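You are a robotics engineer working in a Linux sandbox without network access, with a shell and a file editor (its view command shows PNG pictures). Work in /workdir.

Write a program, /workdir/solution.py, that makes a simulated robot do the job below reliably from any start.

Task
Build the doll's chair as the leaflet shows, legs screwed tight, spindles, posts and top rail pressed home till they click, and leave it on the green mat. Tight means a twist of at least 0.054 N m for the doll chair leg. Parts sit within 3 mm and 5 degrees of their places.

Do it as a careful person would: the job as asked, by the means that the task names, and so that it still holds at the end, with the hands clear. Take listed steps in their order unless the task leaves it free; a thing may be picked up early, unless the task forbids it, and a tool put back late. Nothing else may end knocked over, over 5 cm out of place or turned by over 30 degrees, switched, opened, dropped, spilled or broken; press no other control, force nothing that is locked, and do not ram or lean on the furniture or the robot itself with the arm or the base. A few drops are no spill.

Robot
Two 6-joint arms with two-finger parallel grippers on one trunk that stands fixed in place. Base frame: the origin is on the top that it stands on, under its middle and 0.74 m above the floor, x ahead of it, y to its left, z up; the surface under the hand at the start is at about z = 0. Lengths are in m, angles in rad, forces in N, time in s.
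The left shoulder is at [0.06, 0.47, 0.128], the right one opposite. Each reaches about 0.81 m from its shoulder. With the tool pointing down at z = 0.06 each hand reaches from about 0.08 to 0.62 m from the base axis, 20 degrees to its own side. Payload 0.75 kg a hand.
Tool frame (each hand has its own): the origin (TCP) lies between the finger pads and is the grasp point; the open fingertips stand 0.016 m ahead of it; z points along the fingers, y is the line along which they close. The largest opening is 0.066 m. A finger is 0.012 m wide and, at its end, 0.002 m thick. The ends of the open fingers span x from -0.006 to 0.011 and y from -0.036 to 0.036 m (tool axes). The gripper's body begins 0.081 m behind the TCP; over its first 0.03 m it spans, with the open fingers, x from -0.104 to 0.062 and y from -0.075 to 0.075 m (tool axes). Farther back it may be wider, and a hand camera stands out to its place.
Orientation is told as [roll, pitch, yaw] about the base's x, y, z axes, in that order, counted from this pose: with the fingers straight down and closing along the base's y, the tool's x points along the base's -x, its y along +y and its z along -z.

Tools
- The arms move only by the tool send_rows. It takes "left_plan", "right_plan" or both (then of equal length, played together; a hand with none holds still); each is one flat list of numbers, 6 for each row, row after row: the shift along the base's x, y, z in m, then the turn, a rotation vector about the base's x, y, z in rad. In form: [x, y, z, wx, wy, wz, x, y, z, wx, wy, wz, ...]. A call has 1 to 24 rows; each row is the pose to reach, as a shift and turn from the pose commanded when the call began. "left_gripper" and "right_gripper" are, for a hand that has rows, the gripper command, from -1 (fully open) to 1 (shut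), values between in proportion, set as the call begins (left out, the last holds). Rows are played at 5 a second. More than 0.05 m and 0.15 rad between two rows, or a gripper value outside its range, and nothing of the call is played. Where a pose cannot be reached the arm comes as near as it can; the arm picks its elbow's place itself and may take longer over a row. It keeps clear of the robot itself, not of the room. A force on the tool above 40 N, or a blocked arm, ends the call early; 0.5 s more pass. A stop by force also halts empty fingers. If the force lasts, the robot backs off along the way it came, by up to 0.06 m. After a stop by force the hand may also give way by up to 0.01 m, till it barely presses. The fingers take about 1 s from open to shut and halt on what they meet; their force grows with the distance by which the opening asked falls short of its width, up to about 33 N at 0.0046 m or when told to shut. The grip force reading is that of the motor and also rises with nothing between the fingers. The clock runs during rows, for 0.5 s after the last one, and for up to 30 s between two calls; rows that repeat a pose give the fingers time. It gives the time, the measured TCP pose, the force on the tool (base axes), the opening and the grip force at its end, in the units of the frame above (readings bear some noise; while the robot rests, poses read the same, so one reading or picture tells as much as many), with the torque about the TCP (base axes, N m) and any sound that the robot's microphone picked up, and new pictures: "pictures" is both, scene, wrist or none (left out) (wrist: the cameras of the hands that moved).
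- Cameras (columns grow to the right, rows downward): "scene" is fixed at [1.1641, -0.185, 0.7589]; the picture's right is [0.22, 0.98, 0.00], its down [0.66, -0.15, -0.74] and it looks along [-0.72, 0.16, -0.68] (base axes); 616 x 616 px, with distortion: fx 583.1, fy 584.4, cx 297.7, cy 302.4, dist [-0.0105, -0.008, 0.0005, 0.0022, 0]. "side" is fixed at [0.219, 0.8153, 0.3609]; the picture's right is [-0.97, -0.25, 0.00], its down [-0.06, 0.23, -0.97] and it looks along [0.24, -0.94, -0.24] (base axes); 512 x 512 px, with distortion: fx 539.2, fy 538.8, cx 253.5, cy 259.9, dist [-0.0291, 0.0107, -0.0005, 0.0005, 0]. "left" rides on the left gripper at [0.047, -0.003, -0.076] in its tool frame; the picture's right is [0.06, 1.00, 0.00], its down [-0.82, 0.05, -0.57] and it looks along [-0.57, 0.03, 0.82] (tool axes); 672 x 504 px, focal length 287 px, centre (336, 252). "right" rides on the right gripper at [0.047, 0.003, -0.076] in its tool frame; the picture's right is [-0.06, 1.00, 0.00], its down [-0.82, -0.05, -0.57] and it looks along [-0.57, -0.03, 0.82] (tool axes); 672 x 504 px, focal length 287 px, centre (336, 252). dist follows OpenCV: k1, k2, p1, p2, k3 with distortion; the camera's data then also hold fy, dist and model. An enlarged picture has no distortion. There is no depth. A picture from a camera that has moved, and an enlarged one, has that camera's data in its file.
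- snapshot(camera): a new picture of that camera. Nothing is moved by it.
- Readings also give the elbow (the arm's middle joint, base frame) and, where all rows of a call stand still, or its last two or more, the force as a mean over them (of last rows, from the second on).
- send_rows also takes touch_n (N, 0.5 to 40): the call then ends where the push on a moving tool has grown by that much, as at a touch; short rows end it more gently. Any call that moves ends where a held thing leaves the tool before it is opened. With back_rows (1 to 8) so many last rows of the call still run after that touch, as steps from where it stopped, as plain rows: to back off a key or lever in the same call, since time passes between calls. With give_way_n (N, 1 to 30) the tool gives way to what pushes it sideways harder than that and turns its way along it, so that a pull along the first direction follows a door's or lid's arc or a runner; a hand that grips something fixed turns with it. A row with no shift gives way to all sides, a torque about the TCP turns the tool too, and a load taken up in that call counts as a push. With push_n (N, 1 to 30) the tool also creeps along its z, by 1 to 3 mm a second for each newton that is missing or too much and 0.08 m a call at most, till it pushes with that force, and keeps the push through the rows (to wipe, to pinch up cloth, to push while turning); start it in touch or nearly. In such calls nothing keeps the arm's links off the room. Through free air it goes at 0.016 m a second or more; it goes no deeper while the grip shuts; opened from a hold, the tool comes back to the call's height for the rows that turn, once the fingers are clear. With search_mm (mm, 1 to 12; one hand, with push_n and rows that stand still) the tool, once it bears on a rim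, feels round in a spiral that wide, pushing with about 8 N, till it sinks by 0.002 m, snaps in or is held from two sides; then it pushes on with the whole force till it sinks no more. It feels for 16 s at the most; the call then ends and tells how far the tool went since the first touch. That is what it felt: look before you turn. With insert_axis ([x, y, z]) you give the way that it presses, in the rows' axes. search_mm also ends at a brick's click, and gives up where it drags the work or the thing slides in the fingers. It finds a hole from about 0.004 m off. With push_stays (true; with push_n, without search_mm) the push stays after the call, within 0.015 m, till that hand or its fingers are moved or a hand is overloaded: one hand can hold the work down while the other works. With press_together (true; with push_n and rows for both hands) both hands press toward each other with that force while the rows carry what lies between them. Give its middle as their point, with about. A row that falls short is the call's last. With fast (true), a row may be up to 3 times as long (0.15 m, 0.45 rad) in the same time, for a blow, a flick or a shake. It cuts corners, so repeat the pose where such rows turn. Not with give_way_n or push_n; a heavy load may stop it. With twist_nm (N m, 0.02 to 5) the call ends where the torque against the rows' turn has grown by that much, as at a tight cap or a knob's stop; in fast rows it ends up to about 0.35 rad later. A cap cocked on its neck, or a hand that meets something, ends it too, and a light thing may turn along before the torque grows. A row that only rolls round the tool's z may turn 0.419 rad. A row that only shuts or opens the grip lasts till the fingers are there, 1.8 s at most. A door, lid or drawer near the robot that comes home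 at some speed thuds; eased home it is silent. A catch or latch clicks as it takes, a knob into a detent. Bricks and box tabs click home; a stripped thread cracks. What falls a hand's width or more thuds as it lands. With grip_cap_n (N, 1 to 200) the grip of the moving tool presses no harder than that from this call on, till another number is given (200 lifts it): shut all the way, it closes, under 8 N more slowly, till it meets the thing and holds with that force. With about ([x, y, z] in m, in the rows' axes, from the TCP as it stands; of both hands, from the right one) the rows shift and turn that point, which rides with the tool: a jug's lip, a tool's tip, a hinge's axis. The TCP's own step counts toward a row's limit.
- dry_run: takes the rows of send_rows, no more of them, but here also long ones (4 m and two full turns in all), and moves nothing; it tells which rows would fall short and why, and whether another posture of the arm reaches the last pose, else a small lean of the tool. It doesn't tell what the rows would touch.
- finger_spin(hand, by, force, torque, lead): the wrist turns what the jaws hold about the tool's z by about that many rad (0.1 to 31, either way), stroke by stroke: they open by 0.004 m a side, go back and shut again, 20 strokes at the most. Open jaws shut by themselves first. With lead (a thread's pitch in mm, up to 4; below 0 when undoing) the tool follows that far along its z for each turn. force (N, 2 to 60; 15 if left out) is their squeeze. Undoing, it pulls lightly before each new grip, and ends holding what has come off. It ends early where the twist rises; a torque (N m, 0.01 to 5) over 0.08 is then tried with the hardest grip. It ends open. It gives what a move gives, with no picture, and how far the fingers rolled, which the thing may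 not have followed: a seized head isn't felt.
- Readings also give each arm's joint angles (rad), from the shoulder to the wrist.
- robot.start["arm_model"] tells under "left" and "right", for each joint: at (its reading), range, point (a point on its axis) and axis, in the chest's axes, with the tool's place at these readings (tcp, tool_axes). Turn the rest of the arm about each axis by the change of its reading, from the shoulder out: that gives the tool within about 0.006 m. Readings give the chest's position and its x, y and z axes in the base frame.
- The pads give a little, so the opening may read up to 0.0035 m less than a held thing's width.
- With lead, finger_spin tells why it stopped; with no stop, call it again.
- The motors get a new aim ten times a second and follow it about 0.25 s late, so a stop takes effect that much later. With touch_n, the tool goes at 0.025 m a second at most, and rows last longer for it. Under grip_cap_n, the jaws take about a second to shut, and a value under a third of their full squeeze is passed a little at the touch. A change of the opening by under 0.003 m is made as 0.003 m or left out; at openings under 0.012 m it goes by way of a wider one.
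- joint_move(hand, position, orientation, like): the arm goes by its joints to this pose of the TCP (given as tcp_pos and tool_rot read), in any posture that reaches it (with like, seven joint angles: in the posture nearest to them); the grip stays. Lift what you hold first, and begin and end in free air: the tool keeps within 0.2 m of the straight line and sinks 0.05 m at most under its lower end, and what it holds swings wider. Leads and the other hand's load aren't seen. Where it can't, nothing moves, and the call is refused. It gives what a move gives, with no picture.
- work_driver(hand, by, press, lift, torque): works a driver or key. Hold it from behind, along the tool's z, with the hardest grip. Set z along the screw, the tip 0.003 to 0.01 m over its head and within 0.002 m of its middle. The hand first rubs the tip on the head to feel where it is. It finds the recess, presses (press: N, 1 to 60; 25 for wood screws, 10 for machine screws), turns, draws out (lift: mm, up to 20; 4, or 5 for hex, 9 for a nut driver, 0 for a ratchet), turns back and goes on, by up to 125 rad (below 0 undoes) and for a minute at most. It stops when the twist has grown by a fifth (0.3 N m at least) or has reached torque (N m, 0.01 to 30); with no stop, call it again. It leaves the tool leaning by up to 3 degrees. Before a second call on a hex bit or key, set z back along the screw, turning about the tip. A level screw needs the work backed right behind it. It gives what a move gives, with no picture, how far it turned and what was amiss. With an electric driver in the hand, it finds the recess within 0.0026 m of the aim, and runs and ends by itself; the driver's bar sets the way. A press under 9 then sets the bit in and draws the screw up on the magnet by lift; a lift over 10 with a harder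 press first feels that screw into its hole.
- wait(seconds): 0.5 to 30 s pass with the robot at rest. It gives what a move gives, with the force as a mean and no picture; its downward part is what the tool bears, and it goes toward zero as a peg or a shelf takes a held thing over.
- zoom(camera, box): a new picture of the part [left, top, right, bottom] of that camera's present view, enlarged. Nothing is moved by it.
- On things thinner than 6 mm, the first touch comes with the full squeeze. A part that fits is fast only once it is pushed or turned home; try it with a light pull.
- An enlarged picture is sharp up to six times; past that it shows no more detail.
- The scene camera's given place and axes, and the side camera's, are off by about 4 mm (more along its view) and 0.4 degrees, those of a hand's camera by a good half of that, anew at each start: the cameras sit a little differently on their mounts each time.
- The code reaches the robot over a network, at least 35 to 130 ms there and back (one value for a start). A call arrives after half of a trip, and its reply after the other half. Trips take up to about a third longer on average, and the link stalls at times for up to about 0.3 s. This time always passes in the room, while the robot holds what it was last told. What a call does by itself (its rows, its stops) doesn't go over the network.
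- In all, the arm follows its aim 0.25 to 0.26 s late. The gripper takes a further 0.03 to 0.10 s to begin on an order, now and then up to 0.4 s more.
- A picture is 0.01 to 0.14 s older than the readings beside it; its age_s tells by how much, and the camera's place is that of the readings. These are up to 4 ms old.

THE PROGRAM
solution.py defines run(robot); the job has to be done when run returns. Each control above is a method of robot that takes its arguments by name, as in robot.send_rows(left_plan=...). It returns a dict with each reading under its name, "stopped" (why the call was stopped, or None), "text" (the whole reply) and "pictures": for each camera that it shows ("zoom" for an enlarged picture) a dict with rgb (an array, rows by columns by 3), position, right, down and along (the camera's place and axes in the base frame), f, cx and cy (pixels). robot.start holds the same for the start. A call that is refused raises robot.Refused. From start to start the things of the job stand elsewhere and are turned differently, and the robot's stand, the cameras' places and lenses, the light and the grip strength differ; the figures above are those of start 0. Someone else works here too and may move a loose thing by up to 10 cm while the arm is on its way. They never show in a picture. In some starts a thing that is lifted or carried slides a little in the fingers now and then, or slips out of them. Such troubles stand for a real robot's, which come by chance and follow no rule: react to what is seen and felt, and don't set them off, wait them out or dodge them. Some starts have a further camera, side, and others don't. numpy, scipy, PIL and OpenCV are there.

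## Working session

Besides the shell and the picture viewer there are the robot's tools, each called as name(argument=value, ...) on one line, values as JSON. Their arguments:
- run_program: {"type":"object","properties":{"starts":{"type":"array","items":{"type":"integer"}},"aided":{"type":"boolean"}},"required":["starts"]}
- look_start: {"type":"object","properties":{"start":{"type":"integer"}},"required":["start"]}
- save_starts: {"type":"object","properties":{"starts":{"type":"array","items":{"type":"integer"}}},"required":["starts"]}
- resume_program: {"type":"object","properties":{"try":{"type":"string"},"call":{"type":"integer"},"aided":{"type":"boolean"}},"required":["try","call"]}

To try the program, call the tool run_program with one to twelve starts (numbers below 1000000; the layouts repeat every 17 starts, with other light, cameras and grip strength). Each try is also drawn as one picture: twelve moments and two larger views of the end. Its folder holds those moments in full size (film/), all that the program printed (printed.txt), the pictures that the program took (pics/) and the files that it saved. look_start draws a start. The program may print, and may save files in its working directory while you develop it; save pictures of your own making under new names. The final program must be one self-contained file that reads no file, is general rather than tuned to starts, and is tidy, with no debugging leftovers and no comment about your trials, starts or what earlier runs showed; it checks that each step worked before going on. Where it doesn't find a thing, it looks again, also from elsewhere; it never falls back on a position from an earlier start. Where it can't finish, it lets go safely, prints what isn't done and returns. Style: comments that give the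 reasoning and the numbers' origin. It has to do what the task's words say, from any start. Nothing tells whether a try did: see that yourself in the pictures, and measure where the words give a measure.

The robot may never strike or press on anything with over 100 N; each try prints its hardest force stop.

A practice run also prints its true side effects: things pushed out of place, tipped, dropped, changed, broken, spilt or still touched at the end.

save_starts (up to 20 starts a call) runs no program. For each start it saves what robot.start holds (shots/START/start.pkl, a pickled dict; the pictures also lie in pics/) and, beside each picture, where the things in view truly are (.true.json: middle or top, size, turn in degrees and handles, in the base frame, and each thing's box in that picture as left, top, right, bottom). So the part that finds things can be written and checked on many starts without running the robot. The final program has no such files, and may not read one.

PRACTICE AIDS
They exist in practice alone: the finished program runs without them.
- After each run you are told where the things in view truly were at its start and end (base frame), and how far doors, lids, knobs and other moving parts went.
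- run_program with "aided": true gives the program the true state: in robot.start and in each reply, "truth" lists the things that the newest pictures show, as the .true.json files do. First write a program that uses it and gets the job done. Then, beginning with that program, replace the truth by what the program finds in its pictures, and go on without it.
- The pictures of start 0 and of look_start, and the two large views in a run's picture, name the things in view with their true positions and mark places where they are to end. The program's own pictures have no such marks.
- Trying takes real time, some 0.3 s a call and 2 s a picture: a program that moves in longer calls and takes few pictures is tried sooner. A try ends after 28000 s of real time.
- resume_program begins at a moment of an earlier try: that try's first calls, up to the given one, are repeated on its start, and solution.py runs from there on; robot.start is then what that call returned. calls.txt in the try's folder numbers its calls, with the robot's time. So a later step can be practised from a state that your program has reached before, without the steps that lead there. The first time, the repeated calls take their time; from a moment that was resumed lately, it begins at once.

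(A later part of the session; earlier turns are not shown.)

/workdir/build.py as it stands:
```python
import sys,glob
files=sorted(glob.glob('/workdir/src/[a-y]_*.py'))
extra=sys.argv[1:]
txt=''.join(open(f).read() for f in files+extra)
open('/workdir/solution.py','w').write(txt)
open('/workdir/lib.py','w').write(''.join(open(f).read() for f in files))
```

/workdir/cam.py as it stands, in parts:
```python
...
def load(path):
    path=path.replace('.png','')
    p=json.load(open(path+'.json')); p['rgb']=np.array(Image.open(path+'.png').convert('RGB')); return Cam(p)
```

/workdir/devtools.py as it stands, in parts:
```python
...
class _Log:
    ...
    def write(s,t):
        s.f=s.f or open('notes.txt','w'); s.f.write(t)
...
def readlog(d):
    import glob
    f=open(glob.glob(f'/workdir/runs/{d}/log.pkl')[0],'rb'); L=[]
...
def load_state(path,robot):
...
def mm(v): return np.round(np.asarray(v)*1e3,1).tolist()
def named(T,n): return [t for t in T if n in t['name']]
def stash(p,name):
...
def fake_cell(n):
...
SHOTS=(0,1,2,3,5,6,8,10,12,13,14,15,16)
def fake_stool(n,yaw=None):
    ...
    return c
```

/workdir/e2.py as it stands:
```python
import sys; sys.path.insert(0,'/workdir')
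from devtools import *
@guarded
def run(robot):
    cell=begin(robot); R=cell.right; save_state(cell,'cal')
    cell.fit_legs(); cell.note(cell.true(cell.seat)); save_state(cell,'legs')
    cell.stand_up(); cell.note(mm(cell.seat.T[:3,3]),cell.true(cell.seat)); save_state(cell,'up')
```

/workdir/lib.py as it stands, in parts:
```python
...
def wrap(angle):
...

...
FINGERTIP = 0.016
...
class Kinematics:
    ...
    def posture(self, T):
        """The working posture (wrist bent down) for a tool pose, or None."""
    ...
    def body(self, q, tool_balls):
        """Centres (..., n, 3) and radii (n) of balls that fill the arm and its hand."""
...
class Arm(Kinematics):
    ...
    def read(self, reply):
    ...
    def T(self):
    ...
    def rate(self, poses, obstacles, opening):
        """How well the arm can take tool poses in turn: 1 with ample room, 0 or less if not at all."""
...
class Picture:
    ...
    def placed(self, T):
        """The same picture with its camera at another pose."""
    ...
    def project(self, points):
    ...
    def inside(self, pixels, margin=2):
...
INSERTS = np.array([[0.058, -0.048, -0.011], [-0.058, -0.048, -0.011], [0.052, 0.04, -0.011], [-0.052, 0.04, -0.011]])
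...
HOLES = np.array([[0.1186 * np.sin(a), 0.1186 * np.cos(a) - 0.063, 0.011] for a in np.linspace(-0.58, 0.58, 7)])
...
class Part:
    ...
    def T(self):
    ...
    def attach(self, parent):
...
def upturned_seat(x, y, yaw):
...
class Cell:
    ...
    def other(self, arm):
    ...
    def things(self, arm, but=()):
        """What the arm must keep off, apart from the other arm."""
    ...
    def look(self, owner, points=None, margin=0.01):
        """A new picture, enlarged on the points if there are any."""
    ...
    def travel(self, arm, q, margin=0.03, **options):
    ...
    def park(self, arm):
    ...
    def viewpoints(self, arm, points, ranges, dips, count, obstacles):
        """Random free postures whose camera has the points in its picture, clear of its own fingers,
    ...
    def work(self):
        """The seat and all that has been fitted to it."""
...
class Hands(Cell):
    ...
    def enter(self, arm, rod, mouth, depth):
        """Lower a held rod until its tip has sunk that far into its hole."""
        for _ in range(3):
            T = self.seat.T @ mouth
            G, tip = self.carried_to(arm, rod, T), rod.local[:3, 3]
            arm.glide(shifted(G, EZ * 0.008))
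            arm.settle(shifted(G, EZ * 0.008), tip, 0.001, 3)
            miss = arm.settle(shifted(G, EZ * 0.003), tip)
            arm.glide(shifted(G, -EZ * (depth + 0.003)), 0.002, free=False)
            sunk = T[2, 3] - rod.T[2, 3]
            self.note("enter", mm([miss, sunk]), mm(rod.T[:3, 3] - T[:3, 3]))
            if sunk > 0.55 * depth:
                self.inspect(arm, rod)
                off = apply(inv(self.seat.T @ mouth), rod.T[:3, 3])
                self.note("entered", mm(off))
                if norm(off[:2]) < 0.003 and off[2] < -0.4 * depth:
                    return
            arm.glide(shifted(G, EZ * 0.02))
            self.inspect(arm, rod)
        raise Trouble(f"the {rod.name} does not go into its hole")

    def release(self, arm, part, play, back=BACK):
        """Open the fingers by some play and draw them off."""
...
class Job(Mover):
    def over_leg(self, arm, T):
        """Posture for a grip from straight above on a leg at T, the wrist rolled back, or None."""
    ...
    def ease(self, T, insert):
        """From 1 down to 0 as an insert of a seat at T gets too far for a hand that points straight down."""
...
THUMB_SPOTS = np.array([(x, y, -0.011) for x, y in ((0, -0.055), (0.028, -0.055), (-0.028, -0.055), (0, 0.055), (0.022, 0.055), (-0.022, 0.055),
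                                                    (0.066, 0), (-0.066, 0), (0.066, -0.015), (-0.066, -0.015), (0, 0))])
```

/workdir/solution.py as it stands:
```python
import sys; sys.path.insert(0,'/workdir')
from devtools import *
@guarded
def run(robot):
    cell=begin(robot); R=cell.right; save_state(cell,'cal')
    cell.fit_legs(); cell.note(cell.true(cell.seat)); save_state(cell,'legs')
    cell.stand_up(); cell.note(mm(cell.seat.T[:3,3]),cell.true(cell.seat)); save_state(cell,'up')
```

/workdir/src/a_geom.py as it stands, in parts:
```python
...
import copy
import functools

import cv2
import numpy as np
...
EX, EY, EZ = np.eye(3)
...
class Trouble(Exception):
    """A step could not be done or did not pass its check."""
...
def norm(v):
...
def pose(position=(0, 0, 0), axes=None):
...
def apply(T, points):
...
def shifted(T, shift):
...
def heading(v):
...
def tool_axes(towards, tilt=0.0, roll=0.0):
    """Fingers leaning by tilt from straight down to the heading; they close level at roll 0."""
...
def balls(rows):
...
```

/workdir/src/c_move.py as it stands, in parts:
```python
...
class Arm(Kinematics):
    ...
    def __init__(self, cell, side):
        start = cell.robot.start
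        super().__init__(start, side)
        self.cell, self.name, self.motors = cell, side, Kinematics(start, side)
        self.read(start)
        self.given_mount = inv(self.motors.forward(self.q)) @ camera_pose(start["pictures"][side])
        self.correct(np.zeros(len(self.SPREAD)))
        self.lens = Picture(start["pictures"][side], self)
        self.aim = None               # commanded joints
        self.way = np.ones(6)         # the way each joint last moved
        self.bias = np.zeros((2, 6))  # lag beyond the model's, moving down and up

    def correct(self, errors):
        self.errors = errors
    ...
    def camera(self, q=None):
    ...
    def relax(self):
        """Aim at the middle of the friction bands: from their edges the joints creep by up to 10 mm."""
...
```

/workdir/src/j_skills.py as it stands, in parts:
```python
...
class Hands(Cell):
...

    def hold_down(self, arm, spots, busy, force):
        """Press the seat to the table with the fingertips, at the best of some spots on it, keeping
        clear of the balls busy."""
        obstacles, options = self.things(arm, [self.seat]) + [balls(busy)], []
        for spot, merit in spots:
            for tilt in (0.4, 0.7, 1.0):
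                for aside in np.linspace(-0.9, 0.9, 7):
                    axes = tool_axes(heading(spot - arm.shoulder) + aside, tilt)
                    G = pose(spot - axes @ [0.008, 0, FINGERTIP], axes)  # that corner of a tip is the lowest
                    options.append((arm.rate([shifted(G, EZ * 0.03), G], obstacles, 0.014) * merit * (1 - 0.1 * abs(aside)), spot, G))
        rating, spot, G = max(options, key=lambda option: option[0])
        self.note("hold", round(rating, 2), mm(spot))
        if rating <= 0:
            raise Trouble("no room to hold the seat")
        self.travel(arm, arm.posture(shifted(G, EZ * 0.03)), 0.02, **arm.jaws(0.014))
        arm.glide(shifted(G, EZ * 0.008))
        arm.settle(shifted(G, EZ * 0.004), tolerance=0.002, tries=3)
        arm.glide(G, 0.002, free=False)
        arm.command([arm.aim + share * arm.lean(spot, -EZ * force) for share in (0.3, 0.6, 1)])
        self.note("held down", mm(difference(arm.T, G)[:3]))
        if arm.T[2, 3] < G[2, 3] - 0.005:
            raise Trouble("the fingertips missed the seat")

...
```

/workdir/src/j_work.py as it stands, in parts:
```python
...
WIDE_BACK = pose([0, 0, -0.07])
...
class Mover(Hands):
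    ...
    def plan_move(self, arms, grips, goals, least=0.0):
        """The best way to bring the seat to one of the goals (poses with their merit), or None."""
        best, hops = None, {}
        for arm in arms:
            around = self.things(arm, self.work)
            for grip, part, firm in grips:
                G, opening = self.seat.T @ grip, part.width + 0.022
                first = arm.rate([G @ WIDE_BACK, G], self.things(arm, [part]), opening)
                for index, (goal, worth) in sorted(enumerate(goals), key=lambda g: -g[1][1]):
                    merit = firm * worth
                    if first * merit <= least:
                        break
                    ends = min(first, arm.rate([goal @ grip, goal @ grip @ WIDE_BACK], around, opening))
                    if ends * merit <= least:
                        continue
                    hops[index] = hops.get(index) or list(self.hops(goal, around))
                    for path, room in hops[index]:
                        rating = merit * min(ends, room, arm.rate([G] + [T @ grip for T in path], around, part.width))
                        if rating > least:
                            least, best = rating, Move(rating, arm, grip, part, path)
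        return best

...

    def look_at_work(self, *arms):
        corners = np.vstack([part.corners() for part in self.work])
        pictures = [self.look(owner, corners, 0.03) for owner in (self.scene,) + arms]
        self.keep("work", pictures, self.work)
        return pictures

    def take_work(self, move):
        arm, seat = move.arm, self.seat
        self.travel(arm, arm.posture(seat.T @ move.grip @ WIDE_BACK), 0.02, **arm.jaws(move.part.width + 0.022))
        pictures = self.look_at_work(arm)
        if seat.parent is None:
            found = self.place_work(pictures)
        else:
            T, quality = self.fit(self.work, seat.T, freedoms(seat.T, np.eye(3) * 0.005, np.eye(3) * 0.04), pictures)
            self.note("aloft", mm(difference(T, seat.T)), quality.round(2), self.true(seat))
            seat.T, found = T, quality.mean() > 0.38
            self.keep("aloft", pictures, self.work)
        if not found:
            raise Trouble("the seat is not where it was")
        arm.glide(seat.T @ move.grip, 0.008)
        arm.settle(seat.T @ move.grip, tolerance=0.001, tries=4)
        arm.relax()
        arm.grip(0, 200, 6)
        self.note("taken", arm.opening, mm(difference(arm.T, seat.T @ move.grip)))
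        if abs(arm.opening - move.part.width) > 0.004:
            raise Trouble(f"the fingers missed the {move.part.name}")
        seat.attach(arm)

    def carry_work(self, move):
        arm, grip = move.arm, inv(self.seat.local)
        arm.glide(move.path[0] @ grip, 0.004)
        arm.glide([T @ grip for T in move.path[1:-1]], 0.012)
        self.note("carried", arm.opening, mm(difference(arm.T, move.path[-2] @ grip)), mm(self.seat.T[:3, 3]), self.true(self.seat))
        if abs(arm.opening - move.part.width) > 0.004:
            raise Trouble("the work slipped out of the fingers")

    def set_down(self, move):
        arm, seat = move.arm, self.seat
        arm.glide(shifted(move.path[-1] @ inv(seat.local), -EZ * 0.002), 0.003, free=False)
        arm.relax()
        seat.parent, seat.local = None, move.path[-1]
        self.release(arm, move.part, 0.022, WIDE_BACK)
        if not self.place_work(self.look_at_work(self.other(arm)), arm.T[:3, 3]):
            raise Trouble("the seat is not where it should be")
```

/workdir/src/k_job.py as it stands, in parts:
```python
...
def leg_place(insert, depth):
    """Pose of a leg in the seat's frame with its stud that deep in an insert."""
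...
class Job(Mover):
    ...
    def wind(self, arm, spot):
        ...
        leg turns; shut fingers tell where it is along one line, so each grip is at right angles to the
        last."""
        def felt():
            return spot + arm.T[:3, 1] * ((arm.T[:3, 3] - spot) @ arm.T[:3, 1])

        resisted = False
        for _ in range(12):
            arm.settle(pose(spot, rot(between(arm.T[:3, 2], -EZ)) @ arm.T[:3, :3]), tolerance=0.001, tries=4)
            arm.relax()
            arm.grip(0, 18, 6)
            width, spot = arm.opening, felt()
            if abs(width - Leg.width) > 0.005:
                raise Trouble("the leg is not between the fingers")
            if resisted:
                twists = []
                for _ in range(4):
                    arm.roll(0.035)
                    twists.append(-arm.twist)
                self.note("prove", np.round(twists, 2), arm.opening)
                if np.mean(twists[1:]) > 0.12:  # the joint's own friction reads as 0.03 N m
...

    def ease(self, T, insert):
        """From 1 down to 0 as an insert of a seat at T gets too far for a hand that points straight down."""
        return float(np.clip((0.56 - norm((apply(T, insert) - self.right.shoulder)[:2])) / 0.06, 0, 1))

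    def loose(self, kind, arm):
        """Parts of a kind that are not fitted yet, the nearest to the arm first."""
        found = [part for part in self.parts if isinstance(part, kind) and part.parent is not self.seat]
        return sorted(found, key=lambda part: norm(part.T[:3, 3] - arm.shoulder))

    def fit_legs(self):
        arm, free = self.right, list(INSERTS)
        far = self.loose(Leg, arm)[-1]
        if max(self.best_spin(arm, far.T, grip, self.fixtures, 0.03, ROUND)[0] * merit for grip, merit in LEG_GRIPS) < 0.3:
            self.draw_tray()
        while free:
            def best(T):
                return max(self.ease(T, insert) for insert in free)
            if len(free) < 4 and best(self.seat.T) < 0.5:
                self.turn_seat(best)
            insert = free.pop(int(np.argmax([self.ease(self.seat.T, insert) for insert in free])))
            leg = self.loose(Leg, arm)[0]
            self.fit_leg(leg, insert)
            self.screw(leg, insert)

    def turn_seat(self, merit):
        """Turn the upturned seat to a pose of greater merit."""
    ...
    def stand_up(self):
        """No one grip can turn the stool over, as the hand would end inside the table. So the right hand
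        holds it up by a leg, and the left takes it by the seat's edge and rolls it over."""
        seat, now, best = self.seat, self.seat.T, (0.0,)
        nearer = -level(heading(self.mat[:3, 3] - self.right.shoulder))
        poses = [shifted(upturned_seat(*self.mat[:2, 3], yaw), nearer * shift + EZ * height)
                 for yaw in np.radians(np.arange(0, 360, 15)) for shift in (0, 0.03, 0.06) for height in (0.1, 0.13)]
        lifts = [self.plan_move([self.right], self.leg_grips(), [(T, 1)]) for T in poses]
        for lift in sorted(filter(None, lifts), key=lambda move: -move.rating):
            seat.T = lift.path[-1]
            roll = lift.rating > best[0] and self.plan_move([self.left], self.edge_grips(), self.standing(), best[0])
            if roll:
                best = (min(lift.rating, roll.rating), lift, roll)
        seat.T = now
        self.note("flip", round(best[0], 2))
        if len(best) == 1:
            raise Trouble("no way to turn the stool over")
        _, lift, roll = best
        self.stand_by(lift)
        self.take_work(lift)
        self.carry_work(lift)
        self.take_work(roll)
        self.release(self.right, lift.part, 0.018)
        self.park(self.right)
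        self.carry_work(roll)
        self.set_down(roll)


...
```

run_program(starts=[3,10], aided=true)

```text
start 3: the program ran to its end; ended at 383 s after 217 calls; force stops 0; side effects: none; picture: runs/024_start3/film.png
truly, at the start (base frame, m): green mat top [0.435, -0.071, 0.005], turned -62.0 degrees; doll chair seat middle [0.435, -0.071, 0.016], turned -62.0 degrees; doll chair leg middle [0.753, -0.268, 0.074], turned 136.0 degrees; doll chair leg middle [0.688, -0.205, 0.074], turned 136.0 degrees; doll chair leg middle [0.701, -0.322, 0.074], turned 136.0 degrees; doll chair leg middle [0.636, -0.259, 0.074], turned 136.0 degrees; corner post middle [0.247, 0.079, 0.069], turned 128.0 degrees; thin spindle middle [0.328, 0.122, 0.069], turned 128.0 degrees; thin spindle middle [0.297, 0.162, 0.069], turned 128.0 degrees; thin spindle middle [0.211, 0.127, 0.069], turned 128.0 degrees; thin spindle middle [0.267, 0.202, 0.069], turned 128.0 degrees; thin spindle middle [0.236, 0.241, 0.069], turned 128.0 degrees; corner post middle [0.174, 0.175, 0.069], turned 128.0 degrees; top rail middle [0.579, -0.38, 0.021], turned 124.0 degrees; leaflet middle [0.165, -0.247, 0.133], turned 126.0 degrees; green mat middle [0.435, -0.071, 0.003], turned -62.0 degrees
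truly, at the end (base frame, m): green mat top [0.435, -0.071, 0.005], turned -62.0 degrees; doll chair seat middle [0.433, -0.073, 0.016], turned -64.0 degrees; doll chair leg middle [0.718, -0.278, 0.074], turned 136.0 degrees; doll chair leg middle [0.652, -0.216, 0.074], turned 136.0 degrees; doll chair leg middle [0.374, -0.043, 0.089], turned 103.0 degrees; doll chair leg middle [0.419, -0.137, 0.086], turned 93.0 degrees; corner post middle [0.247, 0.079, 0.069], turned 128.0 degrees; thin spindle middle [0.328, 0.122, 0.069], turned 128.0 degrees; thin spindle middle [0.297, 0.162, 0.069], turned 128.0 degrees; thin spindle middle [0.211, 0.127, 0.069], turned 128.0 degrees; thin spindle middle [0.267, 0.202, 0.069], turned 128.0 degrees; thin spindle middle [0.236, 0.241, 0.069], turned 128.0 degrees; corner post middle [0.174, 0.175, 0.069], turned 128.0 degrees; top rail middle [0.545, -0.392, 0.021], turned 125.0 degrees; green mat middle [0.435, -0.071, 0.003], turned -62.0 degrees; spindle tray middle [0.227, 0.139, 0.008], turned 128.0 degrees
state cal after call 53 t 126.9
FAIL Trouble('no room to hold the seat') ['run:6', 'fit_legs:1512', 'screw:1409', 'hold_down:1247']

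start 10: the program ran to its end; ended at 388 s after 232 calls; force stops 0; side effects: none; picture: runs/024_start10/film.png
truly, at the start (base frame, m): green mat top [0.485, -0.085, 0.005], turned -157.0 degrees; doll chair seat middle [0.485, -0.085, 0.016], turned -157.0 degrees; doll chair leg middle [0.776, -0.278, 0.074], turned 145.0 degrees; doll chair leg middle [0.702, -0.227, 0.074], turned 145.0 degrees; doll chair leg middle [0.734, -0.34, 0.074], turned 145.0 degrees; doll chair leg middle [0.66, -0.288, 0.074], turned 145.0 degrees; corner post middle [0.293, 0.046, 0.069], turned 135.0 degrees; thin spindle middle [0.368, 0.099, 0.069], turned 135.0 degrees; thin spindle middle [0.332, 0.134, 0.069], turned 135.0 degrees; thin spindle middle [0.251, 0.088, 0.069], turned 135.0 degrees; thin spindle middle [0.297, 0.17, 0.069], turned 135.0 degrees; thin spindle middle [0.262, 0.205, 0.069], turned 135.0 degrees; corner post middle [0.209, 0.131, 0.069], turned 135.0 degrees; top rail middle [0.632, -0.381, 0.021], turned 122.0 degrees; leaflet middle [0.226, -0.294, 0.133], turned 137.0 degrees; spindle tray middle [0.265, 0.102, 0.008], turned 135.0 degrees
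truly, at the end (base frame, m): green mat top [0.485, -0.085, 0.005], turned -157.0 degrees; doll chair seat middle [0.485, -0.085, 0.016], turned -138.0 degrees; doll chair leg middle [0.742, -0.287, 0.074], turned 146.0 degrees; doll chair leg middle [0.668, -0.236, 0.074], turned 145.0 degrees; doll chair leg middle [0.419, -0.09, 0.089], turned 116.0 degrees; doll chair leg middle [0.474, -0.16, 0.086], turned 119.0 degrees; corner post middle [0.293, 0.046, 0.069], turned 135.0 degrees; thin spindle middle [0.368, 0.099, 0.069], turned 135.0 degrees; thin spindle middle [0.332, 0.134, 0.069], turned 135.0 degrees; thin spindle middle [0.251, 0.088, 0.069], turned 135.0 degrees; thin spindle middle [0.297, 0.17, 0.069], turned 135.0 degrees; thin spindle middle [0.262, 0.205, 0.069], turned 135.0 degrees; corner post middle [0.209, 0.131, 0.069], turned 135.0 degrees; top rail middle [0.598, -0.39, 0.021], turned 122.0 degrees; green mat middle [0.485, -0.085, 0.003], turned -157.0 degrees; spindle tray middle [0.265, 0.102, 0.008], turned 135.0 degrees
state cal after call 55 t 122.9
FAIL Trouble('no room to hold the seat') ['run:6', 'fit_legs:1512', 'screw:1409', 'hold_down:1247']
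```

```bash
cd /workdir && python3 - <<'EOF'
s=open('src/j_skills.py').read()
a=s.index('    def hold_down('); b=s.index('        self.travel(arm, arm.posture(shifted(G, EZ * 0.03)), 0.02')
s=s[:a]+'''    def plan_hold(self, arm, spots, busy):
        """Rating, spot and tool pose of the best way to press on the seat with the fingertips, at one of
        some spots with their merit, keeping clear of the balls busy."""
        obstacles, best = self.things(arm, [self.seat]) + [balls(busy)], (0.0, None, None)
        for spot, merit in sorted(spots, key=lambda s: -s[1]):
            for aside in (0, 0.3, -0.3, 0.6, -0.6, 0.9, -0.9):
                for tilt, roll in itertools.product((0.4, 0.6, 0.8, 1.0), (0, np.pi)):
                    worth = merit * (1 - 0.1 * abs(aside))
                    axes = tool_axes(heading(spot - arm.shoulder) + aside, tilt, roll)
                    G = pose(spot - axes @ [-0.006 if roll else 0.008, 0, FINGERTIP], axes)  # the tip's lowest corner
                    if worth > best[0]:
                        best = max(best, (worth * arm.rate([shifted(G, EZ * 0.03), G], obstacles, 0.014), spot, G), key=lambda b: b[0])
        return best

    def hold_down(self, arm, spots, busy, force):
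        rating, spot, G = self.plan_hold(arm, spots, busy)
        if G is None:
            raise Trouble("no room to hold the seat")
        self.note("hold", round(rating, 2), mm(spot))
'''+s[b:]
open('src/j_skills.py','w').write(s)
s=open('src/a_geom.py').read()
s=s.replace('import functools\n','import functools\nimport itertools\n')
open('src/a_geom.py','w').write(s)
EOF
python3 build.py; cat > t2.py <<'EOF'
from devtools import *
import time
Job.note=lambda s,*a:None
print('  ',''.join('%-6d'%h for h in range(-210,-29,30)))
t=time.time()
for n in SHOTS:
    line=''
    for k,others in ((0,0),(2,0),(0,1),(2,1)):
        c=fake_stool(n); legs=c.work[1:]
        if not others:
            for j,l in enumerate(legs):
                if j!=k: c.parts.remove(l)
        leg=legs[k]; arm=c.right
        for h in np.radians(np.arange(-210,-29,15)):
            c.seat.T=upturned_seat(*c.mat[:2,3],0); c.seat.T=upturned_seat(*c.mat[:2,3],h-heading(leg.T[:3,3]-c.seat.T[:3,3]))
            q=c.over_leg(arm,leg.T)
            if q is None or c.ease(c.seat.T,INSERTS[k])==0: line+=' .'; continue
            sweep=np.vstack([np.column_stack(arm.body(np.r_[q[:5],roll],arm.hand_balls)) for roll in np.linspace(-2.9,2.9,14)])
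            spots=[(spot,min(norm(spot-leg.T[:3,3])/0.1,1)) for spot in apply(c.seat.T,THUMB_SPOTS)]
            r=c.plan_hold(c.left,spots,sweep)[0]; line+=' x' if r<=0 else '%2d'%min(r*10,9)
        line+=' |'
    print('%2d'%n,line,flush=True)
print(time.time()-t)
EOF
timeout 550 python3 t2.py
```

```text
   -210  -180  -150  -120  -90   -60   -30   
 0  . . . . . . . . . . 9 9 9 | 5 . . . . . . . . . 9 9 9 | . . . . . . . . . . 9 9 8 | 1 . . . . . . . . . 9 9 8 |
 1  7 8 . . . . . . . 9 9 9 9 | 6 8 9 . . . . . . 9 9 9 9 | x 1 . . . . . . . 9 8 6 4 | 0 0 0 . . . . . . 8 8 9 8 |
 2  . . . . . . . . . . . 9 9 | 6 . . . . . . . . . . 9 9 | . . . . . . . . . . . 8 5 | 1 . . . . . . . . . . 9 8 |
 3  . . . . . . . . . . . 9 9 | . . . . . . . . . . . 9 . | . . . . . . . . . . . 8 7 | . . . . . . . . . . . 9 . |
 5  6 8 8 . . . . . . 9 9 9 9 | 6 8 9 . . . . . 9 9 9 9 9 | x 1 5 . . . . . . 8 9 8 4 | 0 0 0 . . . . . 6 8 9 9 7 |
 6  . . . . . . . . . . . . . | . . . . . . . . . . . . . | . . . . . . . . . . . . . | . . . . . . . . . . . . . |
 8  . . . . . . . . . . . 9 . | . . . . . . . . . . . 9 . | . . . . . . . . . . . 9 . | . . . . . . . . . . . 9 . |
10  . . . . . . . . . . . . . | . . . . . . . . . . . . . | . . . . . . . . . . . . . | . . . . . . . . . . . . . |
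12  . . . . . . . . . . . 9 9 | . . . . . . . . . . . 9 9 | . . . . . . . . . . . 9 8 | . . . . . . . . . . . 9 8 |
13  . . . . . . . . . . . . . | . . . . . . . . . . . . . | . . . . . . . . . . . . . | . . . . . . . . . . . . . |
14  . . . . . . . . . . . 9 9 | . . . . . . . . . . . 9 9 | . . . . . . . . . . . 8 6 | . . . . . . . . . . . 9 8 |
15  4 7 8 . . . . . 9 9 8 9 9 | 5 7 7 8 . . . 8 8 9 9 9 8 | x x 4 . . . . . 5 8 8 7 4 | 0 0 0 6 . . . 4 4 8 9 9 7 |
16  . . . . . . . . . . . 9 9 | . . . . . . . . . . . 9 . | . . . . . . . . . . . 9 8 | . . . . . . . . . . . 9 . |
57.87898325920105
```

```bash
cd /workdir && sed -i 's/c = fake_stool//; s/legs=c.work\[1:\]/legs=c.loose_order=sorted(c.work[1:],key=lambda l:np.argmin(np.linalg.norm(INSERTS-l.local[:3,3],axis=1)))/' t2.py && timeout 550 python3 t2.py
```

```text
   -210  -180  -150  -120  -90   -60   -30   
 0  5 6 8 9 9 9 9 9 9 9 9 9 9 | 3 4 7 8 9 9 9 9 9 9 9 9 9 | x 2 5 7 8 9 8 7 6 9 9 9 8 | 2 2 1 4 6 8 9 8 3 6 9 9 8 |
 1  7 8 9 9 9 9 9 9 9 9 9 9 9 | 4 6 8 9 9 9 9 9 9 9 9 9 9 | x 3 7 8 8 8 4 5 8 9 9 8 7 | 2 1 3 7 8 8 6 3 4 5 8 9 8 |
 2  6 7 9 9 9 9 9 9 9 9 9 9 9 | 4 6 8 9 9 9 9 9 9 9 9 9 9 | x 3 7 7 8 9 7 4 7 9 9 9 7 | 2 2 2 6 8 9 8 5 4 5 8 9 8 |
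 3  5 6 8 9 9 9 9 9 9 9 9 9 . | 3 5 7 8 9 9 9 9 9 9 9 9 . | x 2 6 7 8 9 9 8 6 8 9 9 . | 2 3 1 5 7 8 9 5 3 5 8 9 . |
 5  6 8 8 9 9 9 9 9 9 9 9 9 9 | 4 5 8 9 9 9 9 9 9 9 9 9 9 | x 3 7 8 8 9 7 5 8 9 9 9 6 | 3 1 3 6 8 9 8 4 4 6 8 8 8 |
 6  5 7 8 9 9 9 9 9 9 9 9 . . | 3 5 7 9 9 9 9 9 9 9 9 . . | x 2 5 7 8 9 9 8 6 8 9 . . | 3 3 1 5 7 8 9 6 2 4 8 . . |
 8  x 5 7 8 9 9 9 9 9 9 9 . . | 3 4 6 7 9 9 9 9 9 9 9 . . | x x 4 6 8 8 9 8 9 8 9 . . | 2 3 2 3 6 8 9 9 5 8 8 . . |
10  x 4 7 8 8 8 9 8 8 8 . . . | 2 4 5 7 8 8 9 9 9 8 . . . | x x 1 5 7 8 9 8 3 6 . . . | 2 3 0 2 5 7 9 7 1 3 . . . |
12  4 6 8 9 9 9 9 9 9 9 9 9 . | 3 4 6 7 9 9 9 9 9 9 9 9 . | x 2 5 7 8 9 9 8 6 9 9 9 . | 2 3 2 4 6 8 9 8 3 5 7 8 . |
13  x x 5 7 7 8 8 7 8 8 7 . . | 1 3 4 6 6 7 8 8 8 8 7 . . | x x x 4 5 7 7 7 7 7 7 . . | 1 2 3 0 3 6 8 8 4 7 6 . . |
14  5 7 8 9 9 9 9 9 9 9 9 9 . | 4 5 7 9 9 9 9 9 9 9 9 9 9 | x 2 6 7 8 9 8 6 7 9 9 9 . | 2 2 2 5 7 8 8 6 3 5 8 9 8 |
15  4 7 8 8 8 9 9 7 8 9 9 9 8 | 3 4 6 7 8 9 9 8 9 9 8 9 9 | x x 4 7 8 9 7 4 7 8 9 8 4 | 2 1 1 4 7 9 7 4 2 6 8 8 7 |
16  5 6 8 9 9 9 9 9 9 9 9 9 . | 3 5 7 8 9 9 9 9 9 9 9 9 . | x 2 5 7 8 9 9 8 6 8 9 9 . | 2 3 2 5 7 8 9 9 3 5 8 8 . |
200.53849005699158
```

```bash
cd /workdir && python3 - <<'EOF'
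s=open('src/k_job.py').read()
a=s.index('    def ease('); b=s.index('    def loose(')
s=s[:a]+'''    def ease(self, T, insert):
        """From 1 down to 0 as an insert of a seat at T turns away from the right shoulder. Farther round,
        a hand that points straight down cannot reach it, or the left hand finds no room beside it."""
        off = heading(T[:3, :3] @ insert) - heading(self.right.shoulder - T[:3, 3]) - 0.1
        return float(np.clip(1 - (wrap(off) / 1.15) ** 2, 0.01, 1))

'''+s[b:]
s=s.replace("best(self.seat.T) < 0.5:","best(self.seat.T) < 0.7:")
open('src/k_job.py','w').write(s)
EOF
python3 build.py; cat > t2.py <<'EOF'
from devtools import *
import time
Job.note=lambda s,*a:None
def fit_leg(c,leg,insert):
    T=c.seat.T; print(' at %4d'%np.degrees(heading(T[:3,:3]@insert)),end='')
    leg.parent,leg.local=c.seat,leg_place(insert,leg.shank)
def screw(c,leg,insert):
    arm=c.right; q=c.over_leg(arm,leg.T)
    sweep=np.vstack([np.column_stack(arm.body(np.r_[q[:5],roll],arm.hand_balls)) for roll in np.linspace(-2.9,2.9,14)])
    spots=[(spot,min(norm(spot-leg.T[:3,3])/0.1,1)) for spot in apply(c.seat.T,THUMB_SPOTS)]
    print(' h%.1f'%c.plan_hold(c.left,spots,sweep)[0],end='')
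def sd(c,m): c.seat.T=m.path[-1]; print(' turn %.1f'%m.rating,end='')
Job.fit_leg=fit_leg; Job.screw=screw; Job.set_down=sd
for f in 'draw_tray stand_by take_work carry_work'.split(): setattr(Job,f,lambda *a:None)
rng=np.random.default_rng(0)
for n in (3,6,8,10,10,10,13,13,13,15,15):
    c=fake_cell(n); c.seat.T=upturned_seat(*c.mat[:2,3],rng.uniform(0,6.3)); print('%2d'%n,end='')
    try: c.fit_legs()
    except Trouble as e: print(e,end='')
    print()
EOF
timeout 550 python3 t2.py
```

```text
 3 at  -90 h0.9 turn 0.8 at -157 h0.9 turn 0.6 at  -89 h0.5 turn 0.9 at -112 h0.5
 6 at -122 h0.9 turn 0.7 at -105 h1.0 turn 0.3 at  -80 h0.4 turn 0.6 at -103 h0.8
 8 at -127 h1.0 turn 0.7 at -134 h1.0 turn 0.7 at -135 h1.0 turn 0.7 at -162 h0.4
10 at -136 h0.9 turn 0.7 at -133 h0.9 turn 0.6 at -144 h0.9 turn 0.6 at -131 h0.8
10 at -104 h0.9 turn 0.6 at -148 h0.9 turn 0.4 at -176 h0.7 turn 0.2 at  173 h0.0
10 at -172 h0.8 turn 0.7 at -128 h0.9 turn 0.6 at -100 h0.8 turn 0.3 at  -80 h0.4
13 at -101 h0.8 turn 0.7 at -168 h0.5 turn 0.5 at  -90 h0.6 turn 0.8 at -113 h0.8
13 at -134 h0.8 turn 0.8 at -107 h0.8 turn 0.5 at  -96 h0.8 turn 0.8 at -109 h0.8
13 at -124 h0.8 turn 0.7 at -171 h0.5 turn 0.5 at  -93 h0.7 turn 0.8 at -116 h0.8
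15 at -164 h0.8 turn 0.9 at -120 h0.9 turn 1.0 at -132 h0.9 turn 0.9 at -122 h0.7
15 at -103 h0.8 turn 0.9 at -125 h0.9 turn 0.9 at -125 h0.8 turn 1.0 at -127 h0.6
```

```bash
cd /workdir && python3 - <<'EOF'
s=open('src/k_job.py').read()
s=s.replace('''            if len(free) < 4 and best(self.seat.T) < 0.7:
                self.turn_seat(best)
''','''            for _ in range(3):
                if len(free) < 4 and best(self.seat.T) < 0.6:
                    self.turn_seat(best)
''')
open('src/k_job.py','w').write(s)
EOF
python3 build.py; timeout 550 python3 t2.py; cp e2.py solution.py
```

```text
 3 at  -90 h0.9 at -167 h0.9 turn 0.6 at  -89 h0.5 turn 0.9 at -112 h0.5
 6 at -122 h0.9 turn 0.7 at -105 h1.0 turn 0.3 turn 0.7 at -130 h0.9 turn 0.7 at -103 h0.8
 8 at -127 h1.0 turn 0.7 at -134 h1.0 turn 0.7 at -135 h1.0 turn 0.7 at -162 h0.4
10 at -136 h0.9 turn 0.7 at -133 h0.9 turn 0.6 at -144 h0.9 turn 0.6 at -131 h0.8
10 at -104 h0.9 turn 0.6 at -148 h0.9 turn 0.4 turn 0.7 at -136 h0.9 turn 0.6 at -146 h0.8
10 at -172 h0.8 turn 0.7 at -128 h0.9 turn 0.6 at -100 h0.8 turn 0.3 turn 0.7 at -130 h0.9
13 at -101 h0.8 turn 0.7 at -168 h0.5 turn 0.5 turn 0.7 at -130 h0.8 turn 0.8 at -113 h0.8
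13 at -134 h0.8 turn 0.8 at -107 h0.8 turn 0.5 at  -96 h0.8 turn 0.8 at -109 h0.8
13 at -124 h0.8 turn 0.7 at -171 h0.5 turn 0.5 turn 0.7 at -133 h0.8 turn 0.8 at -116 h0.8
15 at -164 h0.8 turn 0.9 at -120 h0.9 turn 1.0 at -132 h0.9 turn 0.9 at -122 h0.7
15 at -103 h0.8 turn 0.9 at -125 h0.9 turn 0.9 at -125 h0.8 turn 1.0 at -127 h0.6
```

run_program(starts=[3,10], aided=true)

```text
start 3: the program ran to its end; ended at 1025 s after 638 calls; force stops 0; side effects: doll seat is still touched; picture: runs/025_start3/film.png
truly, at the start (base frame, m): green mat top [0.435, -0.071, 0.005], turned -62.0 degrees; doll chair seat middle [0.435, -0.071, 0.016], turned -62.0 degrees; doll chair leg middle [0.753, -0.268, 0.074], turned 136.0 degrees; doll chair leg middle [0.688, -0.205, 0.074], turned 136.0 degrees; doll chair leg middle [0.701, -0.322, 0.074], turned 136.0 degrees; doll chair leg middle [0.636, -0.259, 0.074], turned 136.0 degrees; corner post middle [0.247, 0.079, 0.069], turned 128.0 degrees; thin spindle middle [0.328, 0.122, 0.069], turned 128.0 degrees; thin spindle middle [0.297, 0.162, 0.069], turned 128.0 degrees; thin spindle middle [0.211, 0.127, 0.069], turned 128.0 degrees; thin spindle middle [0.267, 0.202, 0.069], turned 128.0 degrees; thin spindle middle [0.236, 0.241, 0.069], turned 128.0 degrees; corner post middle [0.174, 0.175, 0.069], turned 128.0 degrees; top rail middle [0.579, -0.38, 0.021], turned 124.0 degrees; leaflet middle [0.165, -0.247, 0.133], turned 126.0 degrees; green mat middle [0.435, -0.071, 0.003], turned -62.0 degrees
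truly, at the end (base frame, m): green mat top [0.435, -0.07, 0.005], turned -62.0 degrees; doll chair seat middle [0.445, -0.035, 0.141], turned 94.0 degrees; doll chair leg middle [0.409, -0.089, 0.071], turned -19.0 degrees; doll chair leg middle [0.497, -0.089, 0.071], turned 117.0 degrees; doll chair leg middle [0.489, 0.027, 0.071], turned -146.0 degrees; doll chair leg middle [0.402, 0.015, 0.071], turned -63.0 degrees; corner post middle [0.247, 0.079, 0.069], turned 128.0 degrees; thin spindle middle [0.328, 0.122, 0.069], turned 128.0 degrees; thin spindle middle [0.297, 0.162, 0.069], turned 128.0 degrees; thin spindle middle [0.211, 0.127, 0.069], turned 128.0 degrees; thin spindle middle [0.267, 0.202, 0.069], turned 128.0 degrees; thin spindle middle [0.236, 0.241, 0.069], turned 128.0 degrees; corner post middle [0.174, 0.175, 0.069], turned 128.0 degrees; top rail middle [0.546, -0.391, 0.021], turned 124.0 degrees; green mat middle [0.435, -0.07, 0.003], turned -62.0 degrees; spindle tray middle [0.227, 0.139, 0.008], turned 128.0 degrees
state cal after call 53 t 126.3
state legs after call 604 t 949.4
FAIL Trouble('the seat is not where it should be') ['run:7', 'stand_up:1564', 'set_down:1376']

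start 10: the program ran to its end; ended at 1003 s after 667 calls; force stops 0; side effects: none; picture: runs/025_start10/film.png
truly, at the start (base frame, m): green mat top [0.485, -0.085, 0.005], turned -157.0 degrees; doll chair seat middle [0.485, -0.085, 0.016], turned -157.0 degrees; doll chair leg middle [0.776, -0.278, 0.074], turned 145.0 degrees; doll chair leg middle [0.702, -0.227, 0.074], turned 145.0 degrees; doll chair leg middle [0.734, -0.34, 0.074], turned 145.0 degrees; doll chair leg middle [0.66, -0.288, 0.074], turned 145.0 degrees; corner post middle [0.293, 0.046, 0.069], turned 135.0 degrees; thin spindle middle [0.368, 0.099, 0.069], turned 135.0 degrees; thin spindle middle [0.332, 0.134, 0.069], turned 135.0 degrees; thin spindle middle [0.251, 0.088, 0.069], turned 135.0 degrees; thin spindle middle [0.297, 0.17, 0.069], turned 135.0 degrees; thin spindle middle [0.262, 0.205, 0.069], turned 135.0 degrees; corner post middle [0.209, 0.131, 0.069], turned 135.0 degrees; top rail middle [0.632, -0.381, 0.021], turned 122.0 degrees; leaflet middle [0.226, -0.294, 0.133], turned 137.0 degrees; spindle tray middle [0.265, 0.102, 0.008], turned 135.0 degrees
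truly, at the end (base frame, m): green mat top [0.484, -0.085, 0.005], turned -157.0 degrees; doll chair seat middle [0.485, -0.075, 0.141], turned 89.0 degrees; doll chair leg middle [0.532, -0.134, 0.071], turned -24.0 degrees; doll chair leg middle [0.444, -0.127, 0.071], turned -41.0 degrees; doll chair leg middle [0.446, -0.023, 0.071], turned -107.0 degrees; doll chair leg middle [0.534, -0.018, 0.071], turned -172.0 degrees; corner post middle [0.293, 0.046, 0.069], turned 135.0 degrees; thin spindle middle [0.368, 0.099, 0.069], turned 135.0 degrees; thin spindle middle [0.332, 0.134, 0.069], turned 135.0 degrees; thin spindle middle [0.251, 0.088, 0.069], turned 135.0 degrees; thin spindle middle [0.297, 0.17, 0.069], turned 135.0 degrees; thin spindle middle [0.262, 0.205, 0.069], turned 135.0 degrees; corner post middle [0.209, 0.131, 0.069], turned 135.0 degrees; top rail middle [0.598, -0.39, 0.021], turned 122.0 degrees; green mat middle [0.484, -0.085, 0.003], turned -157.0 degrees; spindle tray middle [0.265, 0.102, 0.008], turned 135.0 degrees
state cal after call 55 t 122.4
state legs after call 632 t 924.5
state up after call 667 t 1002.4
```

```bash
cd /workdir && for k in 3 10; do grep -E "prove|wound" runs/025_start$k/notes.txt | cut -c1-120; sed -n '/flip/,$p' runs/025_start$k/notes.txt | cut -c1-200; done; cat > t1.py <<'EOF'
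from devtools import *
L=readlog('025_start3'); cell=pickle.load(open('runs/025_start3/legs.pkl','rb')); R=cell.left
for i in range(618,len(L)):
    n,k,r,_=L[i]
    if n!='send_rows' or 'left_plan' not in k: continue
    R.read(r); print(i,mm(R.T[:3,3]),R.opening,r['left_grasp_force'],[(t['centre'],t['yaw'],t['tilt']) for t in named(r['truth'],'seat')])
EOF
python3 t1.py
```

```text
[183 324s] prove [0.17 0.2  0.12 0.12] 0.017
[184 324s] wound [-2.8, 0.2, -0.6] ([0.422, -0.135, 0.086], 94.0, 180, [0.02, 0.152])
[327 542s] prove [0.14 0.21 0.11 0.13] 0.017
[328 542s] wound [-1.0, 0.0, -0.8] ([0.408, -0.132, 0.086], 93.0, 180, [0.02, 0.152])
[458 746s] prove [0.2  0.26 0.21 0.25] 0.0163
[459 746s] wound [-0.9, -0.3, -0.6] ([0.422, -0.145, 0.086], 100.0, 180, [0.02, 0.152])
[599 943s] prove [0.2  0.27 0.19 0.24] 0.0166
[600 943s] wound [-1.5, -0.9, -2.9] ([0.411, -0.13, 0.086], 149.0, 180, [0.02, 0.152])
[604 949s] flip 0.7
[609 967s] work [0.3, -0.7, 0.0, 0.0, 0.0, -2.3] 0.61 0
[609 967s] discs 0 [0.0, 0.0, 0.0]
[614 976s] taken 0.0162 [1.1, 0.0, 1.4, 3.1, -5.1, -4.1]
[617 982s] carried 0.0158 [1.1, -0.4, -3.5, -3.2, 5.3, -0.7] [435.6, -71.7, 112.5] ([0.444, -0.071, 0.111], 71.0, 176, [0.095, 0.127])
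[621 985s] aloft [11.0, 1.6, -2.2, -12.0, -67.5, -72.2] [0.75 0.49] ([0.444, -0.071, 0.11], 71.0, 176, [0.094, 0.126])
[624 991s] taken 0.0218 [-0.3, 0.2, 0.8, -6.0, 8.0, -0.7]
[632 1017s] carried 0.0218 [-0.6, -0.3, -5.6, 14.9, -9.9, -0.9] [434.4, -71.3, 161.8] ([0.431, -0.072, 0.16], 89.0, 1, [0.147, 0.173])
[638 1025s] work [15.4, 8.4, 0.0, 0.0, 0.0, 73.8] 0.07 0.8
[180 300s] prove [0.19 0.21 0.2  0.19] 0.0167
[181 300s] wound [-1.7, 0.1, 0.5] ([0.449, -0.152, 0.086], 103.0, 180, [0.02, 0.152])
[318 489s] prove [0.23 0.2  0.26 0.23] 0.0164
[319 489s] wound [-2.3, 0.8, 0.3] ([0.441, -0.131, 0.086], 99.0, 180, [0.02, 0.152])
[483 719s] prove [0.2  0.25 0.24 0.22] 0.0164
[484 719s] wound [-3.7, -0.9, 0.2] ([0.429, -0.124, 0.086], 124.0, 180, [0.02, 0.152])
[627 919s] prove [0.17 0.2  0.19 0.17] 0.0167
[628 919s] wound [-3.4, -0.6, 0.7] ([0.431, -0.141, 0.086], -163.0, 180, [0.02, 0.152])
[632 924s] flip 0.68
[636 939s] work [-2.8, -1.8, 0.0, 0.0, 0.0, -22.1] 0.65 0
[636 939s] discs 0 [0.0, 0.0, 0.0]
[640 946s] taken 0.0158 [-1.3, 0.1, 0.1, 1.6, 9.8, -2.3]
[644 954s] carried 0.0158 [1.2, 0.5, -2.0, -6.3, -5.8, 2.6] [464.5, -105.6, 113.4] ([0.466, -0.109, 0.111], 167.0, 178, [0.095, 0.126])
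[649 965s] aloft [0.2, -5.1, -2.9, -27.3, -17.8, 34.2] [0.66 0.55] ([0.466, -0.11, 0.109], 167.0, 177, [0.094, 0.125])
[652 971s] taken 0.0218 [-0.5, -0.5, -0.5, 3.5, -4.3, 4.8]
[660 994s] carried 0.0214 [-0.3, -0.7, -4.2, 9.8, 2.0, -1.4] [484.6, -85.7, 163.8] ([0.483, -0.085, 0.164], 88.0, 1, [0.151, 0.176])
[666 1002s] work [-0.6, 8.6, 0.0, 0.0, 0.0, -21.1] 0.41 0.8
[666 1002s] discs 5 [0.5, 0.1, 0.4]
[667 1002s] [484.9, -76.4, 141.0] ([0.485, -0.075, 0.141], 89.0, 0, [0.13, 0.152])
618 [435.8, 61.2, 112.6] 0.0442 0.0 [([0.444, -0.071, 0.11], 71.0, 176)]
622 [451.0, -7.6, 109.3] 0.0442 0.0 [([0.444, -0.071, 0.11], 71.0, 176)]
623 [451.0, -7.7, 109.3] 0.0442 0.2 [([0.444, -0.071, 0.11], 71.0, 176)]
624 [450.9, -7.6, 109.2] 0.0218 33.0 [([0.444, -0.071, 0.11], 71.0, 176)]
628 [432.3, -7.2, 104.1] 0.0218 33.0 [([0.43, -0.07, 0.103], 74.0, 178)]
629 [441.2, -9.4, 128.7] 0.0218 32.5 [([0.434, -0.072, 0.12], 80.0, 107)]
630 [450.1, -11.7, 169.8] 0.0218 33.1 [([0.433, -0.073, 0.163], 88.0, 35)]
631 [450.9, -11.1, 162.0] 0.0218 33.0 [([0.431, -0.072, 0.161], 89.0, 1)]
633 [452.4, -10.8, 141.3] 0.0218 33.2 [([0.433, -0.072, 0.141], 89.0, 0)]
634 [452.3, -10.8, 141.3] 0.0218 32.6 [([0.433, -0.072, 0.141], 89.0, 0)]
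635 [452.5, -11.1, 142.3] 0.0438 0.0 [([0.433, -0.072, 0.141], 89.0, 0)]
636 [470.7, 53.8, 151.6] 0.044 0.7 [([0.445, -0.035, 0.141], 94.0, 0)]
```

```bash
cd /workdir && ls runs/025_start10/*work.jpg | tail -1; ls runs/025_start10/pics | tail -3
```

```text
runs/025_start10/k0666_work.jpg
715_zoom.png
716_scene.json
716_scene.png
```

View /workdir/runs/025_start10/k0666_work.jpg

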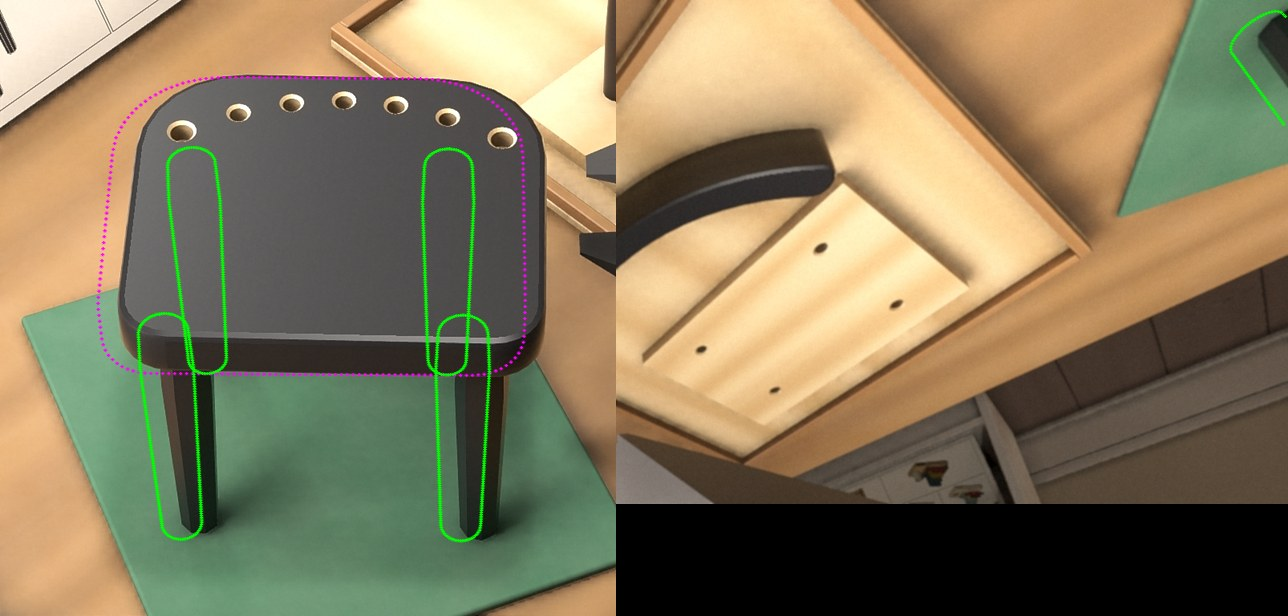

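```bash
cd /workdir && python3 - <<'EOF'
s=open('src/j_work.py').read()
s=s.replace('''    def look_at_work(self, *arms):
        corners = np.vstack([part.corners() for part in self.work])
        pictures = [self.look(owner, corners, 0.03) for owner in (self.scene,) + arms]''','''    def look_at_work(self):
        """Pictures of the work from the scene camera and from the hands that have it in view."""
        corners = np.vstack([part.corners() for part in self.work])
        arms = [arm for arm in (self.left, self.right) if arm.lens.inside(arm.lens.placed(arm.camera()).project(corners)).mean() > 0.5]
        pictures = [self.look(owner, corners, 0.03) for owner in [self.scene] + arms]''')
s=s.replace("self.look_at_work(arm)","self.look_at_work()").replace("self.look_at_work(self.other(arm))","self.look_at_work()")
s=s.replace('''        seat.attach(arm)

''','''        seat.attach(arm)
        arm.unloaded = arm.bias.copy()

    def leave_work(self, move):
        move.arm.bias = move.arm.unloaded  # what it has learnt since is the sag under the load
        move.arm.relax()
        self.release(move.arm, move.part, 0.028, WIDE_BACK)

''')
s=s.replace('''        arm.relax()
        seat.parent, seat.local = None, move.path[-1]
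        self.release(arm, move.part, 0.022, WIDE_BACK)
''','''        seat.parent, seat.local = None, move.path[-1]
        self.leave_work(move)
''')
s=s.replace("part.width + 0.022","part.width + 0.028")
open('src/j_work.py','w').write(s)
s=open('src/k_job.py').read()
s=s.replace("self.release(self.right, lift.part, 0.018)","self.leave_work(lift)")
open('src/k_job.py','w').write(s)
s=open('src/c_move.py').read()
s=s.replace('''        self.bias = np.zeros((2, 6))  # lag beyond the model's, moving down and up
''','''        self.bias = np.zeros((2, 6))  # lag beyond the model's, moving down and up
        self.unloaded = self.bias
''')
open('src/c_move.py','w').write(s)
EOF
python3 build.py; cat > e3.py <<'EOF'
import sys; sys.path.insert(0,'/workdir')
from devtools import *
@guarded
def run(robot):
    cell=load_state('025_start10/up',robot); k=0
    H=apply(cell.seat.T,HOLES); pts=np.vstack([H,cell.seat.corners()])
    stash(cell.look(cell.scene,cell.seat.corners(),0.01),'h_s')
    for arm in (cell.left,cell.right):
        for q in cell.viewpoints(arm,pts,(0.17,0.26),(0.8,1.6),3,cell.obstacles(arm)):
            cell.travel(arm,q); stash(cell.look(arm,pts,0.008),f'h_{k}'); k+=1
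        cell.park(arm)
    print(k)
EOF
cp e3.py solution.py
```

```text
(no output)
```

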